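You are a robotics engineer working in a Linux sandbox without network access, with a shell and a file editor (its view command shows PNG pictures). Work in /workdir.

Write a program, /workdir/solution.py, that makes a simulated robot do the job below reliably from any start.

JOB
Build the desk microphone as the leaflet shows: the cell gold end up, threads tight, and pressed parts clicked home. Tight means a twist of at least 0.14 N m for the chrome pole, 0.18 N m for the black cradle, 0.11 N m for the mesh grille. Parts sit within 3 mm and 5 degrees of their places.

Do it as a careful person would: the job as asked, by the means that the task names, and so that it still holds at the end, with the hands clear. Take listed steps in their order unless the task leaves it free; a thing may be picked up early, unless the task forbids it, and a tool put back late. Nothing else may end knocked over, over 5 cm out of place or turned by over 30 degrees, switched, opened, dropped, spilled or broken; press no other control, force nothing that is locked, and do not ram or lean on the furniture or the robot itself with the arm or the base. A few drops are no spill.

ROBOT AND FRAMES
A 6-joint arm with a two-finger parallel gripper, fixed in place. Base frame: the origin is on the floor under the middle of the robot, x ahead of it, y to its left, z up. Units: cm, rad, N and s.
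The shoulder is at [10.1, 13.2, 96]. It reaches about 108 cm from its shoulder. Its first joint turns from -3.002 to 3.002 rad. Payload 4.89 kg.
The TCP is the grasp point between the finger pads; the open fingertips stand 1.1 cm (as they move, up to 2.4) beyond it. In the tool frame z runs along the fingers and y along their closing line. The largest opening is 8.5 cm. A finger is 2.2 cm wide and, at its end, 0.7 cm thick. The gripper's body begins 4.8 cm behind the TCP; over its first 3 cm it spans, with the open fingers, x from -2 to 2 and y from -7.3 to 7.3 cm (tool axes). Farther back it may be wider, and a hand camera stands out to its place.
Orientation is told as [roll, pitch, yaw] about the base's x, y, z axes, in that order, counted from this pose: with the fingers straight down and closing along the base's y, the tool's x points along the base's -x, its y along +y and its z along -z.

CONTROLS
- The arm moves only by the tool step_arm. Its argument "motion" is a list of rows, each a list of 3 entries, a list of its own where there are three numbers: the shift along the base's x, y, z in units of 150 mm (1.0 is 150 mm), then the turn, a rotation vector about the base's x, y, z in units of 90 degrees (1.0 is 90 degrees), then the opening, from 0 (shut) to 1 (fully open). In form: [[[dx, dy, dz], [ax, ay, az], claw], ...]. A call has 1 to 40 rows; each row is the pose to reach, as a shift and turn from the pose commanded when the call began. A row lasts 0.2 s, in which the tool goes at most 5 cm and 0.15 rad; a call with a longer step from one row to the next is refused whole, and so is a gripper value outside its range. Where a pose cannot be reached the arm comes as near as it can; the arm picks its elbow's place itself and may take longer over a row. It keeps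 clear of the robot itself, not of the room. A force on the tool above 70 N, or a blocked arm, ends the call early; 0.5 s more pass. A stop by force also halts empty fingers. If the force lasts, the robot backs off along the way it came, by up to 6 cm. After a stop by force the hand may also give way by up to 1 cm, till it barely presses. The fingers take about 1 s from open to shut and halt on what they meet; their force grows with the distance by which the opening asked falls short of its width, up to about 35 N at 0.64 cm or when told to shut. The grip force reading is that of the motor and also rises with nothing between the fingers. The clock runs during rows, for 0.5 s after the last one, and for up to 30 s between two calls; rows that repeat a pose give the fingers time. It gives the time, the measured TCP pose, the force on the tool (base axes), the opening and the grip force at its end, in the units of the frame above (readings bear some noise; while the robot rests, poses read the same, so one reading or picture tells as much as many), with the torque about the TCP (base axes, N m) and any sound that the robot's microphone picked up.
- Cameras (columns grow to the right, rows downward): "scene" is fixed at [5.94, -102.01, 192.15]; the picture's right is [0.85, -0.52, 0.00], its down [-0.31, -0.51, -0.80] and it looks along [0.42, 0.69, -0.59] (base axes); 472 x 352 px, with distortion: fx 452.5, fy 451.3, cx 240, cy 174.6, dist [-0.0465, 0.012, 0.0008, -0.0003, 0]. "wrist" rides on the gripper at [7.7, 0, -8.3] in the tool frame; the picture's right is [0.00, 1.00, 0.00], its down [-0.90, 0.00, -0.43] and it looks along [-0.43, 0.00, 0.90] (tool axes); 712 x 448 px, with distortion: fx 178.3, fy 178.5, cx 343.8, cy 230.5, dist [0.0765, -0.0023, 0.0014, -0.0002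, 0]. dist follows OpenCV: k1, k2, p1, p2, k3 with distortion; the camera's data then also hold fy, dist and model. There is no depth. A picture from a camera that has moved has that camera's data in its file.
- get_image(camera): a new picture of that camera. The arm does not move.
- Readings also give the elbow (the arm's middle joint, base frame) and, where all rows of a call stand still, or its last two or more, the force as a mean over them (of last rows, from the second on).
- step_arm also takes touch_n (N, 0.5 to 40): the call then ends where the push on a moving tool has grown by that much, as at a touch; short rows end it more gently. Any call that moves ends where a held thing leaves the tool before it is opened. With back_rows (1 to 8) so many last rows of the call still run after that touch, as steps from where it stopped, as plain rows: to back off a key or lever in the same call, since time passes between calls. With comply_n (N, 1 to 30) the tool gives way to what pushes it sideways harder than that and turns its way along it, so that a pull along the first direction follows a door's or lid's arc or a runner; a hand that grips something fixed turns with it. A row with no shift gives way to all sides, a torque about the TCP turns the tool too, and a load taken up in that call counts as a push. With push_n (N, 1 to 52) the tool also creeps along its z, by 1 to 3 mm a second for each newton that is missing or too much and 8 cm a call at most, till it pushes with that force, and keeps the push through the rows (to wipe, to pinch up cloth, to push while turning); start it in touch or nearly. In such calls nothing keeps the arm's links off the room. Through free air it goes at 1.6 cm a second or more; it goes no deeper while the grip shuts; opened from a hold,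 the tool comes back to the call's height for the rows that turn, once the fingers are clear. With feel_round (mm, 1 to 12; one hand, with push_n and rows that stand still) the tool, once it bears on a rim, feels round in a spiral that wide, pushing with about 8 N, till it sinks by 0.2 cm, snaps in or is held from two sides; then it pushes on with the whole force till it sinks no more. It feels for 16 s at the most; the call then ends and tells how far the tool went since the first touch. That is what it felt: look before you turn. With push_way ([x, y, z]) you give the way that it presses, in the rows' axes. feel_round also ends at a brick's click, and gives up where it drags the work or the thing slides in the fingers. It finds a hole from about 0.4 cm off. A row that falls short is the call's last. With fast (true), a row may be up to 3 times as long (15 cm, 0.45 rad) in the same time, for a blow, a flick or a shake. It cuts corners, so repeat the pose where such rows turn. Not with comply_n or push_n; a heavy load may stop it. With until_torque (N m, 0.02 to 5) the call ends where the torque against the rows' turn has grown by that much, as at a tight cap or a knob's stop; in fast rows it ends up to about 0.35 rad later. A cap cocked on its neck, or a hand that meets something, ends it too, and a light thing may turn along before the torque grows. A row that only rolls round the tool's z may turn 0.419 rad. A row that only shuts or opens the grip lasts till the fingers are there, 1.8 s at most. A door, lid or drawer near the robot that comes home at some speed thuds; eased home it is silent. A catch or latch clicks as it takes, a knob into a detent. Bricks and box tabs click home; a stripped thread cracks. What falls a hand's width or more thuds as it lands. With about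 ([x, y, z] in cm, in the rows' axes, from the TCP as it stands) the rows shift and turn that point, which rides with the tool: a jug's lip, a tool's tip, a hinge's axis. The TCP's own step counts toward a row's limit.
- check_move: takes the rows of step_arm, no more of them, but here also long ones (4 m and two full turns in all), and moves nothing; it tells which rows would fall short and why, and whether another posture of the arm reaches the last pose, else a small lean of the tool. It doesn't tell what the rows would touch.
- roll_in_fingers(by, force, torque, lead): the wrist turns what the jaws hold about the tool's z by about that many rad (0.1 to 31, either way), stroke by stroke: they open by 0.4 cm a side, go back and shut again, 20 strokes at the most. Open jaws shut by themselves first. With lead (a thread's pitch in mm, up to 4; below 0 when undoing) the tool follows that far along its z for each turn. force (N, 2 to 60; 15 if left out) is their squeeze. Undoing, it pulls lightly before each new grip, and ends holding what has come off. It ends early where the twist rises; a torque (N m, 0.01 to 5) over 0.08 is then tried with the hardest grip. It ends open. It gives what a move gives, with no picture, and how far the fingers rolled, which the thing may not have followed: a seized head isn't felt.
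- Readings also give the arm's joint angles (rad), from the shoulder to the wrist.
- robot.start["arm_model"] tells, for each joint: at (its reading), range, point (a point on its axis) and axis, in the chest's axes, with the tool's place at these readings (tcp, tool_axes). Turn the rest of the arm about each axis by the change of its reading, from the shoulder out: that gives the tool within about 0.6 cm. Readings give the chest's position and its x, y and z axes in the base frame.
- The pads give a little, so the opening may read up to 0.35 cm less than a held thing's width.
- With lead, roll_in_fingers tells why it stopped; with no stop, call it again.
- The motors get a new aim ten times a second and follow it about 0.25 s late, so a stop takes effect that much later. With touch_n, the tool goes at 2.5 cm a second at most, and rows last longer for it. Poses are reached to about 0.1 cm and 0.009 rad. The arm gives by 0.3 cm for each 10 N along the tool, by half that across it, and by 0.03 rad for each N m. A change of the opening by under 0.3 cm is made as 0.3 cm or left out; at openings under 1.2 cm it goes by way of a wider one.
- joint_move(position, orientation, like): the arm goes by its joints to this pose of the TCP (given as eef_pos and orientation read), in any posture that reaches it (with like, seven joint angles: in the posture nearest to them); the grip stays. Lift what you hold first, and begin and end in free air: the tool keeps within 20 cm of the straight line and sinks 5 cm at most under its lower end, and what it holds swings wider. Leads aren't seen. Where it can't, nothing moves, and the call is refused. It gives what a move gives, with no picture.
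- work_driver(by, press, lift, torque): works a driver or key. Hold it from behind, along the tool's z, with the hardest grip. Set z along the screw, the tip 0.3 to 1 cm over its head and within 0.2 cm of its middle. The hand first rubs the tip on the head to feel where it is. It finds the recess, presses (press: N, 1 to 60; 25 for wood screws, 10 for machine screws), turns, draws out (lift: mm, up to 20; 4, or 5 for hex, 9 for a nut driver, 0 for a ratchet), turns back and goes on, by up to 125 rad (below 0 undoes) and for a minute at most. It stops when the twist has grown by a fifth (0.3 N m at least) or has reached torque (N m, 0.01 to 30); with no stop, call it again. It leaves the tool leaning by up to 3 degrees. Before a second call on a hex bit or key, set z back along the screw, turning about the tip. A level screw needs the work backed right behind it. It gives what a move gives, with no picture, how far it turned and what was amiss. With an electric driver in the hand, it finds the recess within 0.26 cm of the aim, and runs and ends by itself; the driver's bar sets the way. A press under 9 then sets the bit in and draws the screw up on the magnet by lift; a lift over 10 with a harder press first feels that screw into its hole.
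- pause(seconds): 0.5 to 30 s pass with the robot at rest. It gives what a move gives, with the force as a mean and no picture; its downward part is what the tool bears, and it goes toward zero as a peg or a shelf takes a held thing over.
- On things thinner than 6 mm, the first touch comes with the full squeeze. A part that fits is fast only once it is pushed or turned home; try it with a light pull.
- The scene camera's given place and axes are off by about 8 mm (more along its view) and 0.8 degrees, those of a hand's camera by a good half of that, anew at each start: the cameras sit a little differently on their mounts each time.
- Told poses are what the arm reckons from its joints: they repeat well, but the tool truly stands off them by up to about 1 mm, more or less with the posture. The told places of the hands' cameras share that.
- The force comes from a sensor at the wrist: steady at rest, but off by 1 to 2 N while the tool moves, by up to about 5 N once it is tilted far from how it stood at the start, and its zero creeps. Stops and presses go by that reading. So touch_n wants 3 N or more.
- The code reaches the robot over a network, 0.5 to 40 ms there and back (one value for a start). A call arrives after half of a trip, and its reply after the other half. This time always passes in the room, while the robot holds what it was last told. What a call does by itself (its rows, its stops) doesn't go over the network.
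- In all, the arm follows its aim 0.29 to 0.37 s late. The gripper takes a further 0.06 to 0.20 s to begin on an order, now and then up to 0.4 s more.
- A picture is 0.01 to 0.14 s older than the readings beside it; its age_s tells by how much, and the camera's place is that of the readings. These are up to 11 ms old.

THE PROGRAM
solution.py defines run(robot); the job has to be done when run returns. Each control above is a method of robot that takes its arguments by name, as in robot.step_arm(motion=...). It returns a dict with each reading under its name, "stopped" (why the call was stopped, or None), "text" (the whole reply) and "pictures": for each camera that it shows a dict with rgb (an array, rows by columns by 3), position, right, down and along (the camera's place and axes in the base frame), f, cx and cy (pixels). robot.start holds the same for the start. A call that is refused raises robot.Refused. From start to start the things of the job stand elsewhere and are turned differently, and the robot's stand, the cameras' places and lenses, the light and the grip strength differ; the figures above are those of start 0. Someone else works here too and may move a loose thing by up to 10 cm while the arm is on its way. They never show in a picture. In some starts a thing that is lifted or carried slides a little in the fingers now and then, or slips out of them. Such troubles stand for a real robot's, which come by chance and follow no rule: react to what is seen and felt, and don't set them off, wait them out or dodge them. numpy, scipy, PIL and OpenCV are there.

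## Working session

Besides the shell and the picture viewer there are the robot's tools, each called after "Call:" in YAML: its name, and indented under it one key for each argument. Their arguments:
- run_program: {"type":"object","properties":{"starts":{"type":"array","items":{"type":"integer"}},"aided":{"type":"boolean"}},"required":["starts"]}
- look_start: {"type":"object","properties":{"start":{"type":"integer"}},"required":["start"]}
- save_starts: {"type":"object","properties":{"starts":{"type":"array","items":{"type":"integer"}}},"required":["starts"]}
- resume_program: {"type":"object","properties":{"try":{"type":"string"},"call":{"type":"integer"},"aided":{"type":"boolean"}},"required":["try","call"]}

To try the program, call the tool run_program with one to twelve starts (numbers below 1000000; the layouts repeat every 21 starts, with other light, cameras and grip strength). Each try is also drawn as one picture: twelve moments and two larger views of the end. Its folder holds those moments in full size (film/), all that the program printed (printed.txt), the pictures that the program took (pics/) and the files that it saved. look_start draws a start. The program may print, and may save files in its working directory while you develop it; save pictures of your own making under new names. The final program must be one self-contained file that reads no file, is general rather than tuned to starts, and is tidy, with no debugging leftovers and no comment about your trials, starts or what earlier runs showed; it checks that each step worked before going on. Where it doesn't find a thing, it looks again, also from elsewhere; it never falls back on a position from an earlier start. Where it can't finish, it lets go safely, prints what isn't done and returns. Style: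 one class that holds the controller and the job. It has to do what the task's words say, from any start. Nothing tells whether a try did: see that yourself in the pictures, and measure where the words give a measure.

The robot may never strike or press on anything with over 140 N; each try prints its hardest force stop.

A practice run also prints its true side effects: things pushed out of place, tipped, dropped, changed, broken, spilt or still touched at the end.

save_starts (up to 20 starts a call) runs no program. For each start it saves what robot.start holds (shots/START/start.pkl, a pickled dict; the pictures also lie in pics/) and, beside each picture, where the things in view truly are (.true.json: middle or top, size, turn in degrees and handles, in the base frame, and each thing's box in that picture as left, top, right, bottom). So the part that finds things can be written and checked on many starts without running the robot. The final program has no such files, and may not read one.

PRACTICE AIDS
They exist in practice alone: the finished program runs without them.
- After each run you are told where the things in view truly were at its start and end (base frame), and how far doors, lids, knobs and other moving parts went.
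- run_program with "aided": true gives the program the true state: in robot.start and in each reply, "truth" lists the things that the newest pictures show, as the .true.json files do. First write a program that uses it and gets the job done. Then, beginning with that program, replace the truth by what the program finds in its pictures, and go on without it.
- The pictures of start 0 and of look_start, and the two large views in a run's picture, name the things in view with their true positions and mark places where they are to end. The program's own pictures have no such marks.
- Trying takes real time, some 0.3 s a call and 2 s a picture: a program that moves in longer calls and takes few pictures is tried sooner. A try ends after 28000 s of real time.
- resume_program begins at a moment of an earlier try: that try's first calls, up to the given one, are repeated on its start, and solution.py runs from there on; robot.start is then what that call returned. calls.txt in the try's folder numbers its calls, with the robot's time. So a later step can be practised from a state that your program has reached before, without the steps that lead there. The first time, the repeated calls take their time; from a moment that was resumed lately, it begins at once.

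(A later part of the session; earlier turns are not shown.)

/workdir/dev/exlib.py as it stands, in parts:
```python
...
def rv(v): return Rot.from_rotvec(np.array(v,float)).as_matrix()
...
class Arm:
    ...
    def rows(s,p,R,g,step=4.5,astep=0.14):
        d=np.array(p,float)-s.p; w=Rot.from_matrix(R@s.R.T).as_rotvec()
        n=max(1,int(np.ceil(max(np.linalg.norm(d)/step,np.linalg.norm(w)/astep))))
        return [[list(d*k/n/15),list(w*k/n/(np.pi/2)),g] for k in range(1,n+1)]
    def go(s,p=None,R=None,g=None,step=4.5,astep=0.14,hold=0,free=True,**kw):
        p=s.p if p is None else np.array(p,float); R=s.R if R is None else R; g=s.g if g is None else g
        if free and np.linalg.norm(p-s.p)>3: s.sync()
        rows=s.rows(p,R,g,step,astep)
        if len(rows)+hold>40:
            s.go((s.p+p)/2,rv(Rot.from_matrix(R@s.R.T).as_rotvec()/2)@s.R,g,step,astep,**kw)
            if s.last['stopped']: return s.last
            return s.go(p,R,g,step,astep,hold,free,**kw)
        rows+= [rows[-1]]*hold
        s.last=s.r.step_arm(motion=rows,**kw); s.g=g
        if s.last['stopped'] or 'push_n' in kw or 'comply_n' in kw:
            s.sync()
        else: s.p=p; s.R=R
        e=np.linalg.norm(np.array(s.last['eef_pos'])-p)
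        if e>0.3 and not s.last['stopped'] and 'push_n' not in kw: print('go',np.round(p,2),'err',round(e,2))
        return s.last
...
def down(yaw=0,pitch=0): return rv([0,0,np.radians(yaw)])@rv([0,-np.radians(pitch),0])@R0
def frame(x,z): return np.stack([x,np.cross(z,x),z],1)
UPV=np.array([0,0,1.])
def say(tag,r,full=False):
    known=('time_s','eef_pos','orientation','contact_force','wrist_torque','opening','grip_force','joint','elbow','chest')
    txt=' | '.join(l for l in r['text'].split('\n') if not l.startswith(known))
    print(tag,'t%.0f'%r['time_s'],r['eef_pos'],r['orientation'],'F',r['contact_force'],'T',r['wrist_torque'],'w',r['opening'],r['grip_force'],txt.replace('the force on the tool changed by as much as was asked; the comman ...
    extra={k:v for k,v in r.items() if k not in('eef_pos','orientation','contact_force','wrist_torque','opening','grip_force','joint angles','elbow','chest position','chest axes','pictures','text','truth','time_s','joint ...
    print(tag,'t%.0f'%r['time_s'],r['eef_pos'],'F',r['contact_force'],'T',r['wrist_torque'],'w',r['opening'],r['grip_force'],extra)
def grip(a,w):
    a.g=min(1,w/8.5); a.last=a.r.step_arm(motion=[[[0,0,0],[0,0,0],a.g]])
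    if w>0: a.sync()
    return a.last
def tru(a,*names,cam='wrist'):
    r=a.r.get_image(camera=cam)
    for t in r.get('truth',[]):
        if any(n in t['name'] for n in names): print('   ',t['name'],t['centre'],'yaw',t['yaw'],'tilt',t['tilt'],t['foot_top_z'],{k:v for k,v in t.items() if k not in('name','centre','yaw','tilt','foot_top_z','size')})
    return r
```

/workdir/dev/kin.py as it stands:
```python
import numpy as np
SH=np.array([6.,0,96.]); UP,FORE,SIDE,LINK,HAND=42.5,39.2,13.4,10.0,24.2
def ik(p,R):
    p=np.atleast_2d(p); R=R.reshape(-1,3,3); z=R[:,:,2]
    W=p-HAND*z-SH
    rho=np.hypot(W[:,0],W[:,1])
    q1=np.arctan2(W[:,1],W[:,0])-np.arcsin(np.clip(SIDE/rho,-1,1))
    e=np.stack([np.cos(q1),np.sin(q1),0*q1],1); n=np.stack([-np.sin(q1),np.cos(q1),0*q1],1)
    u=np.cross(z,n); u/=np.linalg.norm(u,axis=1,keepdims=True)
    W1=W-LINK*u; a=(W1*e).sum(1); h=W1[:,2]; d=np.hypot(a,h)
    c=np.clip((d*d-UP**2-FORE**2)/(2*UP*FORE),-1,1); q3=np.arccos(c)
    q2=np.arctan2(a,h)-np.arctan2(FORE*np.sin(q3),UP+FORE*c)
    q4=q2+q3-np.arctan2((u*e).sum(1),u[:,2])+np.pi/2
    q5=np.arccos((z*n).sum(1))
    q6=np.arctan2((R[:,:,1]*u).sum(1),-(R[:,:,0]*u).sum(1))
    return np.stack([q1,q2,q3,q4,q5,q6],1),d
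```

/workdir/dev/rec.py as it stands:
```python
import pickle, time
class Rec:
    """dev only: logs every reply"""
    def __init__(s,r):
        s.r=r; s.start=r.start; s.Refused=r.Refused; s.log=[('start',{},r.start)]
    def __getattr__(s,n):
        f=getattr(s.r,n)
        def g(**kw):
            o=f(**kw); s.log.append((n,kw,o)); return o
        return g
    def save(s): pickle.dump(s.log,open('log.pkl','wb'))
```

Call:
resume_program:
  try: "014_start3"
  call: 64
  aided: true

```text
start 3: the program ran to its end; ended at 329 s after 35 calls; force stops 0; side effects: mk cradle is still touched; picture: runs/015_start3/film.png
truly, at the start (base frame, cm): round stand base middle [78.6, 15.8, 81.7], turned -97.0 degrees; red damping ring middle [88.4, -8.4, 80.4], turned 175.0 degrees; green cell middle [71.6, 2.9, 82.5], turned -18.0 degrees; chrome pole middle [82.6, 2.0, 81.1], turned 119.0 degrees; black cradle middle [74.5, 29.2, 82.1], turned 121.0 degrees; microphone barrel middle [79.4, 39.2, 81.9], turned 174.0 degrees; gold topped capsule middle [71.5, 37.0, 81.5], turned -89.0 degrees; mesh grille middle [82.0, 29.1, 82.1], turned 114.0 degrees; pop shield middle [78.5, -17.4, 92.1], turned 1.0 degrees
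truly, at the end (base frame, cm): round stand base middle [78.6, 15.8, 81.7], turned -97.0 degrees; red damping ring middle [78.6, 15.8, 88.7], turned 153.0 degrees; green cell middle [71.6, 2.9, 82.5], turned -18.0 degrees; chrome pole middle [78.6, 15.9, 86.2], turned 179.0 degrees; black cradle middle [78.6, 15.9, 91.2], turned 80.0 degrees; microphone barrel middle [79.4, 39.2, 81.9], turned 174.0 degrees; gold topped capsule middle [71.5, 37.0, 81.5], turned -89.0 degrees; mesh grille middle [82.0, 29.1, 82.1], turned 114.0 degrees; pop shield middle [78.5, -17.4, 92.1], turned 1.0 degrees; leaflet middle [99.2, 18.0, 93.3], turned -90.0 degrees; oak parts block middle [78.4, -12.2, 81.1], turned -89.0 degrees; pencil middle [97.3, -8.4, 88.9], turned -29.0 degrees; top sideboard drawer middle [82.2, 2.0, 63.0], slid to 0.0 (shut 0.0, open 30.8); marker pen middle [100.3, -8.3, 87.1], turned 17.0 degrees; pen middle [97.6, -11.5, 87.5], turned 29.0 degrees; pen pot middle [100.1, -10.0, 84.9], turned -90.0 degrees
truly, parts that move: top sideboard drawer slides from 0 (shut) to 308 (open) mm: 0 at the start, 0 to 0 on the way, 0 at the end
.0 tilt 0 [80.0, 83.4] {}
t t314 [78.63, 15.8, 93.16] [0.002, -0.004, -0.377] F [-0.8, -0.4, -0.3] T [0.01, -0.12, 0.49] w 4.76 33.3 mean force: [-0.78, -0.32, -0.17]
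    round stand base [78.6, 15.8, 81.7] yaw -96.0 tilt 0 [80.0, 83.4] {}
t t316 [78.6, 15.82, 93.16] [0.0, -0.004, -0.478] F [-1.4, 0.4, 0.1] T [-0.03, -0.12, 0.64] w 4.79 34.4 mean force: [-1.49, 0.25, -0.11]
    round stand base [78.6, 15.8, 81.7] yaw -97.0 tilt 0 [80.0, 83.4] {}
t t317 [78.59, 15.82, 93.16] [0.0, -0.004, -0.581] F [-1.0, 0.2, -0.1] T [-0.07, -0.12, 0.42] w 4.79 34.5 mean force: [-1.06, 0.29, -0.18]
    round stand base [78.6, 15.8, 81.7] yaw -97.0 tilt 0 [80.0, 83.4] {}
t t318 [78.6, 15.83, 93.16] [0.0, -0.003, -0.686] F [-0.7, 0.3, 0.4] T [-0.09, -0.1, 0.27] w 4.73 32.0 mean force: [-0.42, 0.36, 0.0]
    round stand base [78.6, 15.8, 81.7] yaw -97.0 tilt 0 [80.0, 83.4] {}
t t319 [78.61, 15.82, 93.17] [0.0, -0.003, -0.782] F [-0.5, -0.2, 0.3] T [-0.06, -0.1, 0.47] w 4.62 29.8 mean force: [-0.16, -0.15, 0.2]
    round stand base [78.6, 15.8, 81.7] yaw -97.0 tilt 0 [80.0, 83.4] {}
p t322 [78.62, 15.82, 93.14] [0.002, -0.009, -0.791] F [-5.2, 0.4, 24.7] T [-0.17, 0.05, 0.18] w 4.62 30.2 mean force: [-4.6, 0.24, 21.49]
t t323 [78.68, 15.73, 93.02] [0.002, -0.007, -0.873] F [-3.6, -1.7, 24.5] T [-0.23, 0.06, 0.75] w 4.73 31.4 mean force: [-2.91, -1.95, 23.43]
    round stand base [78.6, 15.8, 81.7] yaw -97.0 tilt 0 [80.0, 83.4] {}
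t t324 [78.68, 15.71, 93.0] [0.004, -0.004, -0.97] F [-3.3, -1.9, 24.3] T [-0.24, 0.14, 0.94] w 4.73 31.8 mean force: [-3.58, -1.98, 24.43]
    round stand base [78.6, 15.8, 81.7] yaw -97.0 tilt 0 [80.0, 83.4] {}
t t325 [78.66, 15.73, 92.94] [0.004, -0.005, -1.079] F [-3.6, -2.2, 24.5] T [-0.09, 0.04, 0.5] w 4.76 33.2 mean force: [-3.76, -1.78, 24.54]
    round stand base [78.6, 15.8, 81.7] yaw -97.0 tilt 0 [80.0, 83.4] {}
t t327 [78.71, 15.63, 92.66] [0.003, -0.007, -1.187] F [-0.3, -4.3, 20.1] T [-0.06, 0.08, 0.32] w 4.79 33.4 mean force: [-0.74, -4.45, 20.69]
    round stand base [78.6, 15.8, 81.7] yaw -97.0 tilt 0 [80.0, 83.4] {}
t t328 [78.66, 15.67, 92.46] [0.005, 0.0, -1.284] F [-2.5, -1.8, 23.0] T [-0.1, 0.06, 0.37] w 4.76 33.8 mean force: [-1.81, -2.38, 22.01]
    round stand base [78.6, 15.8, 81.7] yaw -97.0 tilt 0 [80.0, 83.4] {}
t t329 [78.65, 15.69, 92.24] [0.007, -0.002, -1.386] F [-3.3, -2.0, 22.7] T [-0.07, -0.03, 0.4] w 4.76 32.9 mean force: [-3.13, -2.1, 22.07]
    round stand base [78.6, 15.8, 81.7] yaw -97.0 tilt 0 [80.0, 83.4] {}
```

```bash
cd /workdir; head -14 runs/015_start3/printed.txt | cut -c1-260; grep -c crack runs/015_start3/printed.txt
```

```text
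roll t259 [78.61, 15.78, 93.48] [0.002, 0.0, -2.625] F [-0.2, 0.2, -0.5] T [-0.02, -0.04, 0.01] w 7.07 0.1 mean force: [-0.24, 0.17, -0.56] | fingers rolled: 18.326 | strokes: 7
    round stand base [78.6, 15.8, 81.7] yaw -96.0 tilt 0 [80.0, 83.4] {}
    black cradle [78.6, 15.8, 91.4] yaw 151.0 tilt 0 [89.3, 93.5] {}
roll t307 [78.62, 15.77, 93.59] [0.014, -0.003, -0.094] F [-0.6, 0.2, -0.3] T [-0.03, -0.09, 0.0] w 7.07 0.0 mean force: [-0.6, 0.26, -0.29] | fingers rolled: 6.72 | strokes: 5 | stopped: the twist at the wrist rose to the torque asked for
    round stand base [78.6, 15.8, 81.7] yaw -96.0 tilt 0 [80.0, 83.4] {}
    black cradle [78.6, 15.8, 91.2] yaw 115.0 tilt 0 [89.1, 93.3] {}
g t309 [78.63, 15.81, 93.17] [0.0, -0.004, 0.0] F [-0.8, 0.4, 0.1] T [-0.06, -0.12, 0.0] w 4.76 34.0 mean force: [-0.83, 0.28, 0.05]
t t311 [78.63, 15.81, 93.16] [0.0, -0.003, -0.091] F [-0.8, -0.1, -0.2] T [-0.01, -0.12, 0.19] w 4.76 33.6 mean force: [-0.67, 0.08, -0.3]
    round stand base [78.6, 15.8, 81.7] yaw -96.0 tilt 0 [80.0, 83.4] {}
t t312 [78.63, 15.8, 93.16] [0.0, -0.004, -0.189] F [-0.5, 0.2, -0.3] T [-0.05, -0.08, 0.2] w 4.76 33.0 mean force: [-0.34, 0.23, -0.15]
    round stand base [78.6, 15.8, 81.7] yaw -96.0 tilt 0 [80.0, 83.4] {}
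t t313 [78.63, 15.8, 93.16] [0.0, -0.004, -0.288] F [-0.7, 0.3, -0.3] T [-0.12, -0.09, 0.33] w 4.76 33.5 mean force: [-0.48, 0.12, -0.22]
    round stand base [78.6, 15.8, 81.7] yaw -96.0 tilt 0 [80.0, 83.4] {}
t t314 [78.63, 15.8, 93.16] [0.002, -0.004, -0.377] F [-0.8, -0.4, -0.3] T [0.01, -0.12, 0.49] w 4.76 33.3 mean force: [-0.78, -0.32, -0.17]
0
```

```bash
cd /workdir; cat > dev/p2.py <<'E'
def run(robot):
    robot=Rec(robot); a=Arm(robot)
    try:
        a.go(a.p+[0,0,8]); a.go([76,36,100],down(20),5.4/8.5); a.go([78,38,96],down(174))
        d=np.array([np.cos(np.radians(-6)),np.sin(np.radians(-6)),0]); p=np.array([79.4,39.2,82.55])+1.2*d
        a.go(p+[0,0,6]); a.go(p,touch_n=5); say('g',grip(a,0)); tru(a,'barrel')
        say('lift',a.go(a.p+[0,0,14])); a.go([74,30,100],down(174,0))
        R=frame(UPV,np.array([np.cos(.3),np.sin(.3),0]))
        a.go([73,29,100],down(17,45)@rv([0,0,2.9])); a.go([73.5,28,96],down(17,90)@rv([0,0,2.9])); print(a.last['joint angles']); tru(a,'barrel')
    finally: robot.save()
E
python - <<'E'
import sys; sys.path.insert(0,'/workdir/dev')
from exlib import *; from kin import *
np.set_printoptions(precision=2,suppress=True)
for p,R in (([80.6,39.1,82.55],down(174)),([73.5,28,85.5],frame(UPV,np.array([1.,0,0]))),([73.5,28,85.5],frame(UPV,np.array([np.cos(.4),np.sin(.4),0]))),([73.5,28,85.5],frame(UPV,np.array([np.cos(.4),np.sin(.4),0]))@rv([0,-0.2,0])),([73.5,28,85.5],frame(-UPV,np.array([np.cos(.4),np.sin(.4),0])))):
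    print(ik(np.array(p),R))
E
```

```text
(array([[ 0.32,  1.  ,  0.88,  1.88,  1.57, -2.71]]), array([73.94]))
(array([[0.31, 1.16, 1.7 , 4.43, 1.88, 3.14]]), array([53.85]))
(array([[0.11, 1.14, 1.79, 4.5 , 1.28, 3.14]]), array([51.28]))
(array([[0.12, 1.01, 1.89, 4.26, 1.29, 3.08]]), array([48.]))
(array([[0.11, 1.14, 1.79, 4.5 , 1.28, 0.  ]]), array([51.28]))
```

```bash
cd /workdir; cat >> dev/exlib.py <<'E'
def dirv(a): return np.array([np.cos(np.radians(a)),np.sin(np.radians(a)),0])
def where(a,name):
    r=a.r.get_image(camera='wrist')
    for t in r['truth']:
        if name in t['name']: print('   ',t['name'],t['centre'],t['yaw'],t['tilt'],t['foot_top_z']); return np.array(t['centre'])
E
cat > dev/p2.py <<'E'
def run(robot):
    robot=Rec(robot); a=Arm(robot); s=np.sqrt(.5)
    try:
        a.go(a.p+[0,0,8]); a.go([78,38,100],down(-6),5.4/8.5)
        p=np.array([79.4,39.2,82.55])
        a.go(p+[0,0,6]); a.go(p,touch_n=5); say('g',grip(a,0))
        say('lift',a.go(a.p+[0,0,6])); a.go(R=down(150)); a.go(p+[0,0,1]); say('set',a.go(p-[0,0,.5],step=.15,touch_n=3)); grip(a,5.4); a.go(a.p+[0,0,8]); c=where(a,'barrel')
        d=dirv(150); R=frame(-s*d+s*UPV,-s*d-s*UPV); p=np.array([c[0],c[1],82.8])+1.2*d
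        a.go(p+[0,0,7],R); a.go(p,touch_n=5); say('g',grip(a,0)); a.go(a.p+[0,0,12]); a.go(R=down(70)); a.go([79.4,39.2,93],down(-25,45)); a.go([79.4,39.2,86.3])
        say('set',a.go([79.4,39.2,84.8],step=.15,touch_n=3)); grip(a,6); a.go(a.p+[0,0,9]); a.go([79.4,39.2,95],down(0)); c=where(a,'barrel')
        a.go([c[0],c[1],93],down(90),5.2/8.5); a.go([c[0],c[1],86.3],touch_n=5); say('g',grip(a,0)); grip(a,5.2); a.go(R=down(0),astep=0.3); say('g',grip(a,0))
        a.go(a.p+[0,0,15.5]); a.go([78.6,15.8,101.8]); a.go([78.6,15.8,100]); tru(a,'barrel','cradle')
        say('touch',a.go([78.6,15.8,95],step=.15,touch_n=4)); tru(a,'barrel','cradle')
        for f in (10,15,20,25,30):
            say('p%d'%f,a.go(hold=6,push_n=f)); tru(a,'barrel')
    finally: robot.save()
E
cat dev/exlib.py dev/kin.py dev/rec.py dev/p2.py > solution.py
```

```text
(no output)
```

Call:
resume_program:
  try: "015_start3"
  call: 68
  aided: true

```text
start 3: the program ran to its end; ended at 380 s after 46 calls; force stops 0; side effects: mk body is still touched; picture: runs/016_start3/film.png
truly, at the start (base frame, cm): round stand base middle [78.6, 15.8, 81.7], turned -97.0 degrees; red damping ring middle [88.4, -8.4, 80.4], turned 175.0 degrees; green cell middle [71.6, 2.9, 82.5], turned -18.0 degrees; chrome pole middle [82.6, 2.0, 81.1], turned 119.0 degrees; black cradle middle [74.5, 29.2, 82.1], turned 121.0 degrees; microphone barrel middle [79.4, 39.2, 81.9], turned 174.0 degrees; gold topped capsule middle [71.5, 37.0, 81.5], turned -89.0 degrees; mesh grille middle [82.0, 29.1, 82.1], turned 114.0 degrees; pop shield middle [78.5, -17.4, 92.1], turned 1.0 degrees
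truly, at the end (base frame, cm): round stand base middle [78.6, 15.8, 81.7], turned -96.0 degrees; red damping ring middle [78.6, 15.8, 88.7], turned 168.0 degrees; green cell middle [71.6, 2.9, 82.5], turned -18.0 degrees; chrome pole middle [78.6, 15.8, 86.2], turned -167.0 degrees; black cradle middle [78.6, 15.9, 91.2], turned 115.0 degrees; microphone barrel middle [78.6, 15.9, 95.2], turned 159.0 degrees; gold topped capsule middle [71.5, 37.0, 81.5], turned -89.0 degrees; mesh grille middle [82.0, 29.1, 82.1], turned 114.0 degrees; pop shield middle [78.5, -17.4, 92.1], turned 1.0 degrees; leaflet middle [99.2, 18.0, 93.3], turned -90.0 degrees; pencil middle [97.3, -8.4, 88.9], turned -29.0 degrees; oak parts block middle [78.4, -12.2, 81.1], turned -89.0 degrees; marker pen middle [100.3, -8.3, 87.1], turned 17.0 degrees; pen middle [97.6, -11.5, 87.5], turned 29.0 degrees; pen pot middle [100.1, -10.0, 84.9], turned -90.0 degrees; top sideboard drawer middle [82.2, 2.0, 63.0], slid to 0.0 (shut 0.0, open 30.8)
truly, parts that move: top sideboard drawer slides from 0 (shut) to 308 (open) mm: 0 at the start, 0 to 0 on the way, 0 at the end; left sideboard door turns from 0 (shut) to 108 (open) degrees: 0 at the start, 0 to 0 on the way, 0 at the end
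0.105] F [-0.8, 0.5, 0.2] T [-0.06, -0.14, 0.0] w 3.77 34.7 mean force: [-0.76, 0.35, 0.18]
lift t317 [79.31, 39.26, 88.53] [0.003, 0.004, -0.105] F [-0.6, 0.2, -2.2] T [-0.03, -0.11, 0.0] w 3.77 34.9 
set t325 [79.35, 39.18, 82.59] [0.001, 0.002, 2.622] F [-0.9, 0.3, 0.0] T [-0.02, -0.14, -0.01] w 3.77 35.1 stopped in row 9: touch
    microphone barrel [79.3, 39.2, 81.9] 58.0 90 [80.0, 83.8]
g t335 [78.27, 39.81, 82.82] [0.0, 0.785, 2.613] F [0.9, 1.5, -0.1] T [-0.17, 0.07, -0.12] w 3.81 34.1 mean force: [0.8, 1.37, -0.05]
set t345 [79.39, 39.16, 85.75] [0.0, -0.782, -0.438] F [1.0, 1.5, -0.2] T [-0.09, 0.03, -0.08] w 3.77 33.7 stopped in row 7: touch
    microphone barrel [80.2, 38.8, 84.3] 159.0 0 [80.0, 88.6]
g t357 [80.19, 38.79, 86.31] [-0.003, 0.003, 1.574] F [-0.5, 0.5, 0.3] T [-0.06, -0.08, 0.03] w 3.81 34.1 mean force: [-0.48, 0.49, 0.32]
g t362 [80.18, 38.8, 86.3] [-0.002, 0.0, -0.005] F [-1.0, 0.4, 0.0] T [-0.06, -0.16, -0.01] w 3.81 35.1 mean force: [-0.83, 0.28, -0.02]
    black cradle [78.6, 15.8, 91.2] yaw 115.0 tilt 0 [89.1, 93.3] {}
    microphone barrel [78.6, 15.8, 98.1] yaw 160.0 tilt 0 [93.8, 102.4] {}
touch t370 [78.67, 15.81, 97.32] [0.0, 0.003, -0.005] F [-0.9, 0.2, -1.4] T [-0.06, -0.12, 0.02] w 3.81 34.9 stopped in row 20: touch
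    black cradle [78.6, 15.8, 91.2] yaw 115.0 tilt 0 [89.1, 93.3] {}
    microphone barrel [78.6, 15.9, 95.3] yaw 159.0 tilt 0 [91.0, 99.7] {}
p10 t372 [78.67, 15.81, 97.29] [0.0, 0.0, -0.005] F [-2.4, 0.4, 9.2] T [-0.1, -0.03, 0.02] w 3.81 34.4 mean force: [-2.2, 0.32, 7.29]
    microphone barrel [78.7, 15.9, 95.3] yaw 159.0 tilt 0 [91.0, 99.6] {}
p15 t374 [78.67, 15.8, 97.29] [0.0, 0.0, -0.005] F [-3.1, 0.2, 12.8] T [-0.09, -0.01, 0.02] w 3.81 35.0 mean force: [-3.05, 0.33, 12.35]
    microphone barrel [78.7, 15.9, 95.3] yaw 159.0 tilt 0 [91.0, 99.6] {}
p20 t376 [78.6, 15.8, 97.22] [-0.002, -0.003, -0.005] F [-4.5, 0.3, 18.7] T [-0.11, -0.11, 0.01] w 3.81 34.8 mean force: [-3.89, -0.1, 17.29] | heard: snap
    microphone barrel [78.6, 15.8, 95.2] yaw 159.0 tilt 0 [90.9, 99.5] {}
p25 t378 [78.6, 15.8, 97.22] [0.0, -0.007, -0.005] F [-5.2, 0.2, 24.6] T [-0.06, -0.1, 0.02] w 3.81 34.6 mean force: [-4.82, 0.23, 22.78]
    microphone barrel [78.6, 15.8, 95.2] yaw 159.0 tilt 0 [90.9, 99.5] {}
p30 t380 [78.66, 15.81, 96.77] [-0.001, -0.008, -0.003] F [-3.4, -1.1, 25.5] T [-0.09, -0.12, 0.07] w 3.81 34.9 mean force: [-4.05, -0.11, 25.43]
    microphone barrel [78.6, 15.9, 95.2] yaw 159.0 tilt 0 [90.9, 99.5] {}
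```

```bash
cd /workdir; tail -7 runs/016_start3/calls.txt | tr '\n' ';'; cat > dev/p2.py <<'E'
def run(robot):
    robot=Rec(robot); a=Arm(robot); s=np.sqrt(.5)
    try:
        grip(a,5.2); a.go(a.p+[0,0,9]); tru(a,'barrel'); a.go([71.6,2.9,104],down(70),3/8.5)
        a.go([71.6,2.9,85.9],touch_n=5); say('g',grip(a,0)); grip(a,3); a.go(R=down(0),astep=.3); say('g',grip(a,0))
        a.go(a.p+[0,0,21.5]); a.go([78.6,15.8,107.4]); a.go([78.6,15.8,106]); tru(a,'cell')
        say('touch',a.go([78.6,15.8,101.3],step=.15,touch_n=3)); tru(a,'cell')
        say('o',grip(a,3)); a.go(a.p+[0,0,5]); tru(a,'cell')
        a.go([71.5,37,104],down(90),4.2/8.5); a.go([71.5,37,84],touch_n=5); say('g',grip(a,0)); grip(a,4.2); a.go(a.p+[0,0,3]); a.go(R=down(0),astep=.3); a.go([71.5,37,84]); say('g',grip(a,0))
        a.go(a.p+[0,0,23]); a.go([78.6,15.8,107]); tru(a,'caps','cell')
        say('touch',a.go([78.6,15.8,101.5],step=.15,touch_n=3)); tru(a,'caps','cell')
        for f in (6,10,14,18,22):
            r=a.go(hold=6,push_n=f); say('p%d'%f,r); tru(a,'caps','cell')
            if 'heard' in r['text']: print(r.keys(),r.get('heard')); break
        say('o',grip(a,4.2)); a.go(a.p+[0,0,5]); tru(a,'caps','cell')
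    finally: robot.save()
E
cat dev/exlib.py dev/kin.py dev/rec.py dev/p2.py > solution.py
```

```text
108 374.4 s get_image;109 376.4 s step_arm;110 376.4 s get_image;111 378.4 s step_arm;112 378.4 s get_image;113 380.4 s step_arm;114 380.4 s get_image;
```

Call:
resume_program:
  try: "016_start3"
  call: 110
  aided: true

```text
start 3: the program ran to its end; ended at 458 s after 44 calls; force stops 0; side effects: none; picture: runs/017_start3/film.png
truly, at the start (base frame, cm): round stand base middle [78.6, 15.8, 81.7], turned -97.0 degrees; red damping ring middle [88.4, -8.4, 80.4], turned 175.0 degrees; green cell middle [71.6, 2.9, 82.5], turned -18.0 degrees; chrome pole middle [82.6, 2.0, 81.1], turned 119.0 degrees; black cradle middle [74.5, 29.2, 82.1], turned 121.0 degrees; microphone barrel middle [79.4, 39.2, 81.9], turned 174.0 degrees; gold topped capsule middle [71.5, 37.0, 81.5], turned -89.0 degrees; mesh grille middle [82.0, 29.1, 82.1], turned 114.0 degrees; pop shield middle [78.5, -17.4, 92.1], turned 1.0 degrees
truly, at the end (base frame, cm): round stand base middle [78.4, 15.8, 81.7], turned -92.0 degrees; red damping ring middle [78.3, 15.8, 88.7], turned 173.0 degrees; green cell middle [78.5, 15.8, 93.4], turned 6.0 degrees; chrome pole middle [78.4, 15.8, 86.2], turned -162.0 degrees; black cradle middle [78.4, 15.8, 91.2], turned 120.0 degrees; microphone barrel middle [81.4, 41.3, 81.9], turned 59.0 degrees; gold topped capsule middle [78.5, 15.9, 95.5], turned -77.0 degrees; mesh grille middle [82.0, 29.1, 82.1], turned 114.0 degrees; pop shield middle [78.5, -17.4, 92.1], turned 1.0 degrees; leaflet middle [99.2, 18.0, 93.3], turned -90.0 degrees; pencil middle [97.3, -8.4, 88.9], turned -29.0 degrees; oak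 parts block middle [78.4, -12.2, 81.1], turned -89.0 degrees; marker pen middle [100.3, -8.3, 87.1], turned 17.0 degrees; pen middle [97.6, -11.5, 87.5], turned 29.0 degrees; pen middle [102.5, -8.6, 87.5], turned -152.0 degrees; pen pot middle [100.1, -10.0, 84.9], turned -90.0 degrees
truly, parts that move: top sideboard drawer slides from 0 (shut) to 308 (open) mm: 0 at the start, 0 to 0 on the way, 0 at the end; left sideboard door turns from 0 (shut) to 108 (open) degrees: 0 at the start, 0 to 0 on the way, 0 at the end
1 mean force: [-0.68, 0.17, -0.36]
    green cell [78.5, 15.8, 93.4] yaw 6.0 tilt 0 [90.9, 95.9] {}
g t429 [71.44, 37.04, 84.03] [0.0, -0.005, 1.567] F [-0.1, 0.4, -0.3] T [-0.05, -0.02, -0.01] w 2.79 34.8 mean force: [-0.43, 0.22, -0.3]
g t434 [71.51, 36.99, 83.99] [-0.002, 0.0, 0.005] F [-0.6, 0.3, -0.1] T [-0.01, -0.1, 0.01] w 2.79 35.3 mean force: [-0.67, 0.14, -0.11]
    green cell [78.5, 15.8, 93.4] yaw 6.0 tilt 0 [90.9, 95.9] {}
    gold topped capsule [78.6, 15.9, 104.5] yaw -89.0 tilt 0 [103.0, 106.0] {}
touch t446 [78.58, 15.83, 101.5] [-0.003, 0.003, 0.005] F [-0.5, 0.2, -0.5] T [-0.02, -0.09, 0.01] w 2.75 34.4 
    green cell [78.5, 15.8, 93.4] yaw 6.0 tilt 0 [90.9, 95.9] {}
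    gold topped capsule [78.4, 15.9, 99.0] yaw -77.0 tilt 0 [97.5, 100.5] {}
p6 t448 [78.6, 15.84, 99.66] [-0.003, 0.003, 0.005] F [-0.7, -0.2, -0.3] T [0.03, -0.12, 0.02] w 2.75 35.2 mean force: [-0.51, 0.1, -0.48]
    green cell [78.5, 15.8, 93.4] yaw 6.0 tilt 0 [90.9, 95.9] {}
    gold topped capsule [78.5, 15.9, 97.2] yaw -77.0 tilt 0 [95.7, 98.7] {}
p10 t450 [78.62, 15.8, 97.97] [-0.004, -0.004, 0.007] F [0.1, 1.2, 10.8] T [-0.01, 0.0, 0.01] w 2.75 34.8 mean force: [-0.33, 0.32, 4.67]
    green cell [78.5, 15.8, 93.4] yaw 6.0 tilt 0 [90.9, 95.9] {}
    gold topped capsule [78.5, 15.8, 95.5] yaw -77.0 tilt 0 [94.0, 97.0] {}
p14 t452 [78.63, 15.82, 97.97] [-0.005, -0.005, 0.005] F [-1.0, -0.8, 14.7] T [-0.05, -0.06, 0.0] w 2.75 35.0 mean force: [-0.74, -0.07, 13.37]
    green cell [78.5, 15.8, 93.4] yaw 6.0 tilt 0 [90.9, 95.9] {}
    gold topped capsule [78.5, 15.9, 95.5] yaw -77.0 tilt 0 [94.0, 97.0] {}
p18 t454 [78.63, 15.79, 97.97] [-0.004, -0.007, 0.007] F [-1.1, 1.1, 18.1] T [-0.02, -0.05, 0.01] w 2.75 35.1 mean force: [-1.04, 0.99, 17.4]
    green cell [78.5, 15.8, 93.4] yaw 6.0 tilt 0 [90.9, 95.9] {}
    gold topped capsule [78.5, 15.8, 95.5] yaw -77.0 tilt 0 [94.0, 97.0] {}
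p22 t456 [78.65, 15.83, 97.96] [-0.005, -0.007, 0.005] F [-2.2, -0.8, 21.8] T [-0.08, -0.03, 0.01] w 2.75 35.3 mean force: [-1.97, -0.59, 21.18]
    green cell [78.5, 15.8, 93.4] yaw 6.0 tilt 0 [90.9, 95.9] {}
    gold topped capsule [78.5, 15.9, 95.5] yaw -77.0 tilt 0 [93.9, 97.0] {}
o t458 [78.72, 15.88, 97.88] [-0.005, -0.007, 0.005] F [-0.7, 0.4, -0.7] T [-0.06, -0.1, 0.0] w 4.25 0.1 mean force: [-0.66, 0.38, -0.18]
go [ 78.72  15.88 102.88] err 1.16
    green cell [78.5, 15.8, 93.4] yaw 6.0 tilt 0 [90.9, 95.9] {}
    gold topped capsule [78.5, 15.9, 95.5] yaw -77.0 tilt 0 [94.0, 97.0] {}
```

```bash
cd /workdir; head -12 runs/017_start3/printed.txt | cut -c1-200; head -4 runs/016_start3/printed.txt | cut -c1-200; sed -n 66,112p runs/017_start3/calls.txt | awk '{printf "%s:%s ",$1,$2}'; echo;  sed -n 66,112p runs/016_start3/calls.txt | awk '{printf "%s:%s ",$1,$2}'
```

```text
go [ 78.61  15.8  102.43] err 1.88
    microphone barrel [81.4, 41.3, 81.9] yaw 59.0 tilt 90 [79.9, 83.9] {}
go [ 71.6   2.9 104. ] err 0.72
g t399 [71.58, 2.95, 85.91] [0.007, 0.002, 1.215] F [-0.7, 0.6, -0.1] T [-0.09, -0.11, 0.01] w 1.39 34.8 mean force: [-0.63, 0.59, -0.17]
g t403 [71.59, 2.95, 85.92] [-0.004, 0.0, 0.0] F [-0.9, 0.4, -0.4] T [-0.05, -0.1, 0.02] w 1.39 34.8 mean force: [-0.78, 0.36, -0.36]
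    green cell [78.6, 15.8, 102.6] yaw -18.0 tilt 1 [100.1, 105.2] {}
touch t414 [78.58, 15.74, 101.28] [-0.003, -0.003, 0.0] F [-0.6, 0.1, -0.5] T [-0.01, -0.09, 0.02] w 1.39 34.7 
    green cell [78.5, 15.7, 97.9] yaw -18.0 tilt 1 [95.4, 100.4] {}
o t415 [78.58, 15.74, 101.28] [-0.003, -0.003, 0.0] F [-0.6, 0.2, -0.3] T [-0.03, -0.1, 0.03] w 2.96 0.1 mean force: [-0.68, 0.17, -0.36]
    green cell [78.5, 15.8, 93.4] yaw 6.0 tilt 0 [90.9, 95.9] {}
g t429 [71.44, 37.04, 84.03] [0.0, -0.005, 1.567] F [-0.1, 0.4, -0.3] T [-0.05, -0.02, -0.01] w 2.79 34.8 mean force: [-0.43, 0.22, -0.3]
g t434 [71.51, 36.99, 83.99] [-0.002, 0.0, 0.005] F [-0.6, 0.3, -0.1] T [-0.01, -0.1, 0.01] w 2.79 35.3 mean force: [-0.67, 0.14, -0.11]
g t316 [79.43, 39.16, 82.59] [0.003, 0.002, -0.105] F [-0.8, 0.5, 0.2] T [-0.06, -0.14, 0.0] w 3.77 34.7 mean force: [-0.76, 0.35, 0.18]
lift t317 [79.31, 39.26, 88.53] [0.003, 0.004, -0.105] F [-0.6, 0.2, -2.2] T [-0.03, -0.11, 0.0] w 3.77 34.9 
set t325 [79.35, 39.18, 82.59] [0.001, 0.002, 2.622] F [-0.9, 0.3, 0.0] T [-0.02, -0.14, -0.01] w 3.77 35.1 stopped in row 9: touch
    microphone barrel [79.3, 39.2, 81.9] 58.0 90 [80.0, 83.8]
66:259.2 67:306.6 68:306.6 69:307.6 70:310.1 71:312.1 72:315.0 73:316.2 74:317.2 75:321.8 76:322.8 77:325.2 78:326.4 79:327.4 80:327.4 81:329.2 82:332.6 83:334.6 84:335.7 85:338.7 86:341.9 87:342.9 88:344.3 89:346.1 90:347.1 91:349.1 92:349.1 93:352.1 94:355.4 95:357.0 96:358.8 97:360.6 98:362.1 99:363.5 100:365.3 101:366.1 102:366.1 103:373.5 104:373.6 105:375.6 106:375.6 107:377.6 108:377.6 109:379.6 110:379.6 111:386.1 112:387.1 
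66:259.2 67:306.6 68:306.6 69:307.6 70:310.1 71:312.1 72:315.0 73:316.2 74:317.2 75:321.8 76:322.8 77:325.2 78:326.4 79:327.4 80:327.4 81:329.2 82:332.6 83:334.6 84:335.8 85:338.8 86:342.0 87:342.9 88:344.8 89:346.0 90:347.0 91:349.1 92:349.1 93:352.1 94:355.4 95:357.4 96:358.6 97:360.4 98:361.6 99:363.1 100:364.9 101:365.7 102:365.7 103:370.3 104:370.3 105:372.3 106:372.3 107:374.3 108:374.4 109:376.4 110:376.4 111:378.4 112:378.4 
```

View /workdir/runs/017_start3/film.png

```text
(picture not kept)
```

```bash
cd /workdir; cat > dev/p2.py <<'E'
def run(robot):
    robot=Rec(robot); a=Arm(robot); s=np.sqrt(.5)
    try:
        a.go(a.p+[0,0,8]); a.go([78,38,100],down(-6),5.4/8.5)
        p=np.array([79.4,39.2,82.55])
        a.go(p+[0,0,6]); a.go(p,touch_n=5); grip(a,0)
        a.go(a.p+[0,0,6]); a.go(R=down(150)); a.go(p+[0,0,1]); say('set',a.go(p-[0,0,.5],step=.15,touch_n=4)); grip(a,5.4); a.go(a.p+[0,0,8]); c=where(a,'barrel')
        d=dirv(150); R=frame(-s*d+s*UPV,-s*d-s*UPV); p=np.array([c[0],c[1],82.8])+1.2*d
        a.go(p+[0,0,7],R);  c=where(a,'barrel'); a.go(p,touch_n=5); say('g',grip(a,0)); where(a,'barrel'); a.go(a.p+[0,0,12]); a.go(R=down(70)); a.go([79.4,39.2,93],down(-25,45)); a.go([79.4,39.2,86.5]); where(a,'barrel')
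        say('set',a.go([79.4,39.2,84.8],step=.15,touch_n=4)); where(a,'barrel'); grip(a,6); a.go(a.p+[0,0,9]); a.go([79.4,39.2,95],down(0)); c=where(a,'barrel')
        a.go([c[0],c[1],93],down(90),5.2/8.5); a.go([c[0],c[1],86.3],touch_n=5); grip(a,0); grip(a,5.2); a.go(R=down(0),astep=0.3); say('g',grip(a,0))
        a.go(a.p+[0,0,15.5]); B=where(a,'base'); B[2]=0; a.go(B+[0,0,101.8]); a.go(B+[0,0,100])
        say('touch',a.go(B+[0,0,95],step=.15,touch_n=4))
        say('p',a.go(hold=10,push_n=22)); tru(a,'barrel')
        grip(a,5.2); a.go(a.p+[0,0,9]); a.go([71.6,2.9,104],down(70),3/8.5)
        a.go([71.6,2.9,86.3],touch_n=5); grip(a,0); grip(a,3); a.go(R=down(0),astep=.3); say('g',grip(a,0))
        a.go(a.p+[0,0,21.5]); a.go(B+[0,0,107.8]); a.go(B+[0,0,106.4]); tru(a,'cell')
        say('touch',a.go(B+[0,0,101.5],step=.15,touch_n=4)); tru(a,'cell')
        say('o',grip(a,3)); a.go(a.p+[0,0,5]); tru(a,'cell')
        a.go([71.5,37,106],down(90),4.2/8.5); a.go([71.5,37,84],touch_n=5); grip(a,0); grip(a,4.2); a.go(a.p+[0,0,3]); a.go(R=down(0),astep=.3); a.go([71.5,37,84]); say('g',grip(a,0))
        a.go(a.p+[0,0,23]); a.go(B+[0,0,107]); tru(a,'caps')
        say('touch',a.go(B+[0,0,101.5],step=.15,touch_n=4)); tru(a,'caps','cell')
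        for f in (6,10,14,18,22):
            r=a.go(hold=6,push_n=f); say('p%d'%f,r); tru(a,'caps','cell')
            if 'heard' in r['text']: print(r.keys(),r.get('heard')); break
        say('o',grip(a,4.2)); a.go(a.p+[0,0,5]); tru(a,'caps','cell')
        # grille: dome towards 80 degrees
        d=dirv(80); t=np.radians(25); c=np.array([82,29.1,82.75])+0.2*d
        R=frame(np.cos(t)*d-np.sin(t)*UPV,-np.sin(t)*d-np.cos(t)*UPV)
        a.go([80,30,108],down(-100),6/8.5); a.go(c+[0,0,10],R); a.go(c,touch_n=5); say('g',grip(a,0)); tru(a,'grille')
        a.go(a.p+[0,0,14]); a.go([79,40,100],down(-160,20)); R=down(-15,65)@rv([0,0,np.pi]); print(ik(np.array([78,42,83.]),R))
    finally: robot.save()
E
cat dev/exlib.py dev/kin.py dev/rec.py dev/p2.py > solution.py
```

```text
(no output)
```

Call:
resume_program:
  try: "015_start3"
  call: 68
  aided: true

```text
start 3: the program ran to its end; ended at 462 s after 91 calls; force stops 0; side effects: mk grille is still touched; picture: runs/018_start3/film.png
truly, at the start (base frame, cm): round stand base middle [78.6, 15.8, 81.7], turned -97.0 degrees; red damping ring middle [88.4, -8.4, 80.4], turned 175.0 degrees; green cell middle [71.6, 2.9, 82.5], turned -18.0 degrees; chrome pole middle [82.6, 2.0, 81.1], turned 119.0 degrees; black cradle middle [74.5, 29.2, 82.1], turned 121.0 degrees; microphone barrel middle [79.4, 39.2, 81.9], turned 174.0 degrees; gold topped capsule middle [71.5, 37.0, 81.5], turned -89.0 degrees; mesh grille middle [82.0, 29.1, 82.1], turned 114.0 degrees; pop shield middle [78.5, -17.4, 92.1], turned 1.0 degrees
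truly, at the end (base frame, cm): round stand base middle [78.6, 15.8, 81.7], turned -96.0 degrees; red damping ring middle [78.6, 15.8, 88.7], turned 168.0 degrees; chrome pole middle [78.6, 15.8, 86.2], turned -167.0 degrees; black cradle middle [78.6, 15.8, 91.2], turned 115.0 degrees; microphone barrel middle [78.6, 15.8, 95.2], turned 156.0 degrees; gold topped capsule middle [78.2, 15.9, 100.9], turned -79.0 degrees; mesh grille middle [81.5, 30.6, 96.5], turned -132.0 degrees; pop shield middle [78.5, -17.4, 92.1], turned 1.0 degrees; leaflet middle [99.2, 18.0, 93.3], turned -90.0 degrees; fern middle [93.0, 58.0, 91.9], turned -90.0 degrees; pencil middle [97.3, -8.4, 88.9], turned -29.0 degrees; top sideboard drawer middle [82.2, 2.0, 63.0], slid to 0.0 (shut 0.0, open 30.8); marker pen middle [100.3, -8.3, 87.1], turned 17.0 degrees
truly, parts that move: top sideboard drawer slides from 0 (shut) to 308 (open) mm: 0 at the start, 0 to 0 on the way, 0 at the end; left sideboard door turns from 0 (shut) to 108 (open) degrees: 0 at the start, 0 to 0 on the way, 0 at the end
18, 0.74]
    gold topped capsule [78.2, 15.8, 104.5] yaw -81.0 tilt 0 [102.9, 106.0] {}
touch t435 [78.61, 15.8, 103.68] [-0.004, -0.002, -0.002] F [-0.2, 0.4, 0.6] T [-0.06, -0.08, 0.02] w 2.75 35.0 stopped in row 26: touch
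    green cell [78.6, 15.8, 98.0] yaw -11.0 tilt 0 [95.5, 100.6] {}
    gold topped capsule [78.2, 15.8, 101.1] yaw -81.0 tilt 0 [99.6, 102.6] {}
p6 t437 [78.6, 15.82, 103.65] [-0.004, -0.003, -0.002] F [-0.6, 0.1, 6.3] T [-0.08, -0.18, 0.01] w 2.75 35.0 mean force: [-0.09, 0.11, 5.66]
    green cell [78.6, 15.8, 98.0] yaw -11.0 tilt 0 [95.5, 100.6] {}
    gold topped capsule [78.2, 15.9, 101.1] yaw -81.0 tilt 1 [99.6, 102.6] {}
p10 t439 [78.65, 15.82, 103.61] [-0.004, -0.005, -0.002] F [-0.3, 0.4, 9.2] T [-0.06, -0.11, 0.0] w 2.75 35.0 mean force: [-0.31, 0.32, 8.86]
    green cell [78.6, 15.8, 98.0] yaw -11.0 tilt 0 [95.5, 100.5] {}
    gold topped capsule [78.2, 15.9, 101.1] yaw -81.0 tilt 2 [99.5, 102.6] {}
p14 t441 [78.57, 15.8, 103.35] [-0.004, -0.005, -0.002] F [-2.4, 0.0, 11.5] T [-0.05, -0.09, 0.0] w 2.72 34.7 mean force: [-1.92, 0.07, 11.72]
    green cell [78.7, 15.8, 98.0] yaw -10.0 tilt 1 [95.5, 100.6] {}
    gold topped capsule [78.2, 15.8, 100.9] yaw -79.0 tilt 13 [99.1, 102.7] {}
p18 t444 [78.56, 15.81, 103.27] [-0.005, -0.005, -0.002] F [-4.5, -1.1, 16.9] T [-0.1, 0.01, 0.01] w 2.72 35.1 mean force: [-4.1, -0.78, 16.37]
    green cell [78.6, 15.9, 98.0] yaw -10.0 tilt 1 [95.5, 100.5] {}
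    gold topped capsule [78.2, 15.9, 100.8] yaw -79.0 tilt 17 [98.9, 102.8] {}
p22 t446 [78.54, 15.83, 103.23] [-0.004, -0.007, -0.002] F [-5.2, -0.9, 21.9] T [-0.07, 0.04, 0.01] w 2.72 34.5 mean force: [-4.64, -0.69, 21.07]
    green cell [78.6, 15.9, 98.0] yaw -10.0 tilt 1 [95.5, 100.5] {}
    gold topped capsule [78.2, 15.9, 100.8] yaw -79.0 tilt 17 [98.9, 102.7] {}
o t448 [78.52, 15.84, 103.27] [-0.007, -0.004, -0.002] F [-0.7, 0.4, 0.0] T [-0.04, -0.1, 0.01] w 4.25 0.0 mean force: [-0.8, 0.19, -0.13]
go [ 78.52  15.84 108.27] err 1.24
    green cell [78.6, 15.9, 98.0] yaw -10.0 tilt 0 [95.5, 100.6] {}
    gold topped capsule [78.2, 15.9, 100.9] yaw -79.0 tilt 17 [98.9, 102.8] {}
g t460 [82.03, 29.29, 82.74] [0.005, -0.436, -1.743] F [0.5, 1.3, -0.2] T [-0.21, 0.04, -0.01] w 4.28 34.2 mean force: [0.58, 1.38, -0.32]
    mesh grille [82.0, 29.1, 82.2] yaw 109.0 tilt 90 [80.0, 84.3] {}
go [ 79.  40. 100.] err 10.05
(array([[ 0.56003175,  1.09973101,  1.35500948,  3.42504502,  2.29665009,
        -2.71492677]]), array([63.68928346]))
```

```bash
cd /workdir; cat runs/018_start3/printed.txt | cut -c1-220 | head -30
```

```text
set t325 [79.35, 39.18, 82.59] [0.001, 0.002, 2.622] F [-0.6, 0.4, 0.0] T [-0.04, -0.1, -0.01] w 3.77 35.1 stopped in row 10: touch
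    microphone barrel [79.3, 39.2, 81.9] 54.0 90 [80.0, 83.8]
    microphone barrel [79.3, 39.2, 81.9] 54.0 90 [80.0, 83.8]
g t335 [78.25, 39.81, 82.82] [-0.001, 0.786, 2.609] F [1.0, 1.3, -0.3] T [-0.14, 0.06, -0.11] w 3.81 33.9 mean force: [0.87, 1.29, -0.19]
    microphone barrel [79.3, 39.2, 81.9] 59.0 90 [80.0, 83.8]
    microphone barrel [80.1, 38.9, 85.1] 155.0 1 [80.8, 89.4]
set t346 [79.33, 39.18, 85.64] [0.002, -0.789, -0.442] F [1.0, 1.1, -0.1] T [-0.11, 0.04, -0.1] w 3.81 34.8 stopped in row 9: touch
    microphone barrel [80.1, 38.8, 84.3] 155.0 1 [80.0, 88.6]
    microphone barrel [80.1, 38.8, 84.3] 155.0 0 [80.0, 88.6]
g t362 [80.11, 38.79, 86.37] [-0.005, 0.002, -0.004] F [-0.9, 0.3, 0.0] T [-0.13, -0.09, 0.0] w 3.77 35.0 mean force: [-0.77, 0.37, -0.17]
    round stand base [78.6, 15.8, 81.7] -96.0 0 [80.0, 83.4]
touch t370 [78.63, 15.78, 97.41] [0.005, -0.003, 0.007] F [-0.6, 0.3, 0.7] T [-0.08, -0.06, 0.0] w 3.77 34.9 stopped in row 21: touch
p t373 [78.62, 15.78, 97.25] [0.004, -0.008, 0.007] F [-3.8, 0.6, 21.1] T [-0.15, -0.07, 0.03] w 3.77 35.0 mean force: [-3.05, 0.59, 17.74] | heard: snap
    microphone barrel [78.6, 15.8, 95.2] yaw 155.0 tilt 0 [90.9, 99.5] {}
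go [ 78.61  15.79 106.25] err 1.06
g t392 [71.56, 2.94, 86.28] [0.0, 0.002, 0.0] F [-0.7, 0.3, 0.2] T [-0.06, -0.1, 0.0] w 1.39 35.1 mean force: [-0.57, 0.24, -0.03]
    green cell [78.7, 15.7, 102.1] yaw -11.0 tilt 1 [99.6, 104.7] {}
touch t404 [78.6, 15.82, 102.3] [0.002, -0.002, 0.0] F [-0.7, 0.1, 0.7] T [-0.01, -0.1, 0.0] w 1.39 34.6 stopped in row 30: touch
    green cell [78.6, 15.9, 98.0] yaw -11.0 tilt 1 [95.5, 100.6] {}
o t405 [78.59, 15.82, 102.3] [0.002, -0.002, 0.0] F [-0.8, 0.1, 0.2] T [-0.01, -0.1, 0.01] w 2.96 0.1 mean force: [-0.76, 0.22, 0.21]
    green cell [78.6, 15.8, 98.0] yaw -11.0 tilt 0 [95.5, 100.6] {}
g t426 [71.49, 37.05, 84.04] [-0.002, -0.001, -0.002] F [0.2, -0.5, 1.8] T [-0.09, -0.08, 0.03] w 2.79 35.0 mean force: [-0.31, -0.18, 0.74]
    gold topped capsule [78.2, 15.8, 104.5] yaw -81.0 tilt 0 [102.9, 106.0] {}
touch t435 [78.61, 15.8, 103.68] [-0.004, -0.002, -0.002] F [-0.2, 0.4, 0.6] T [-0.06, -0.08, 0.02] w 2.75 35.0 stopped in row 26: touch
    green cell [78.6, 15.8, 98.0] yaw -11.0 tilt 0 [95.5, 100.6] {}
    gold topped capsule [78.2, 15.8, 101.1] yaw -81.0 tilt 0 [99.6, 102.6] {}
p6 t437 [78.6, 15.82, 103.65] [-0.004, -0.003, -0.002] F [-0.6, 0.1, 6.3] T [-0.08, -0.18, 0.01] w 2.75 35.0 mean force: [-0.09, 0.11, 5.66]
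    green cell [78.6, 15.8, 98.0] yaw -11.0 tilt 0 [95.5, 100.6] {}
    gold topped capsule [78.2, 15.9, 101.1] yaw -81.0 tilt 1 [99.6, 102.6] {}
p10 t439 [78.65, 15.82, 103.61] [-0.004, -0.005, -0.002] F [-0.3, 0.4, 9.2] T [-0.06, -0.11, 0.0] w 2.75 35.0 mean force: [-0.31, 0.32, 8.86]
```

```bash
cd /workdir; grep -n "" runs/018_start3/calls.txt | sed -n 120,132p | tr '\n' ';'; python - <<'E'
s=open('/workdir/dev/exlib.py').read()
s=s.replace("        rows+= [rows[-1]]*hold\n","        if not kw and hold==0: hold=min(3,40-len(rows))\n        rows+= [rows[-1]]*hold\n")
open('/workdir/dev/exlib.py','w').write(s)
import sys; sys.path.insert(0,'/workdir/dev')
from exlib import *; from kin import *
np.set_printoptions(precision=2,suppress=True)
d=dirv(80); t=np.radians(25); R=frame(np.cos(t)*d-np.sin(t)*UPV,-np.sin(t)*d-np.cos(t)*UPV)
print(ik(np.array([82,29,83.]),R)[0])
for y in (-15,-40,60,80): print(y,ik(np.array([78,42,83.]),down(y,65)@rv([0,0,np.pi]))[0])
E
```

```text
120:120 397.6 s step_arm;121:121 397.6 s get_image;122:122 404.2 s step_arm;123:123 404.2 s get_image;124:124 405.4 s step_arm;125:125 406.4 s step_arm;126:126 406.4 s get_image;127:127 409.4 s step_arm;128:128 418.8 s step_arm;129:129 420.2 s step_arm;130:130 421.4 s step_arm;131:131 422.2 s step_arm;132:132 424.0 s step_arm;[[0.31 1.1  0.68 1.57 1.95 2.1 ]]
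-15 [[ 0.56  1.1   1.36  3.43  2.3  -2.71]]
-40 [[ 0.62  1.14  1.13  2.76  2.64 -2.11]]
60 [[0.15 1.03 1.53 3.49 0.79 2.66]]
80 [[0.1  1.02 1.43 2.98 0.51 2.16]]
```

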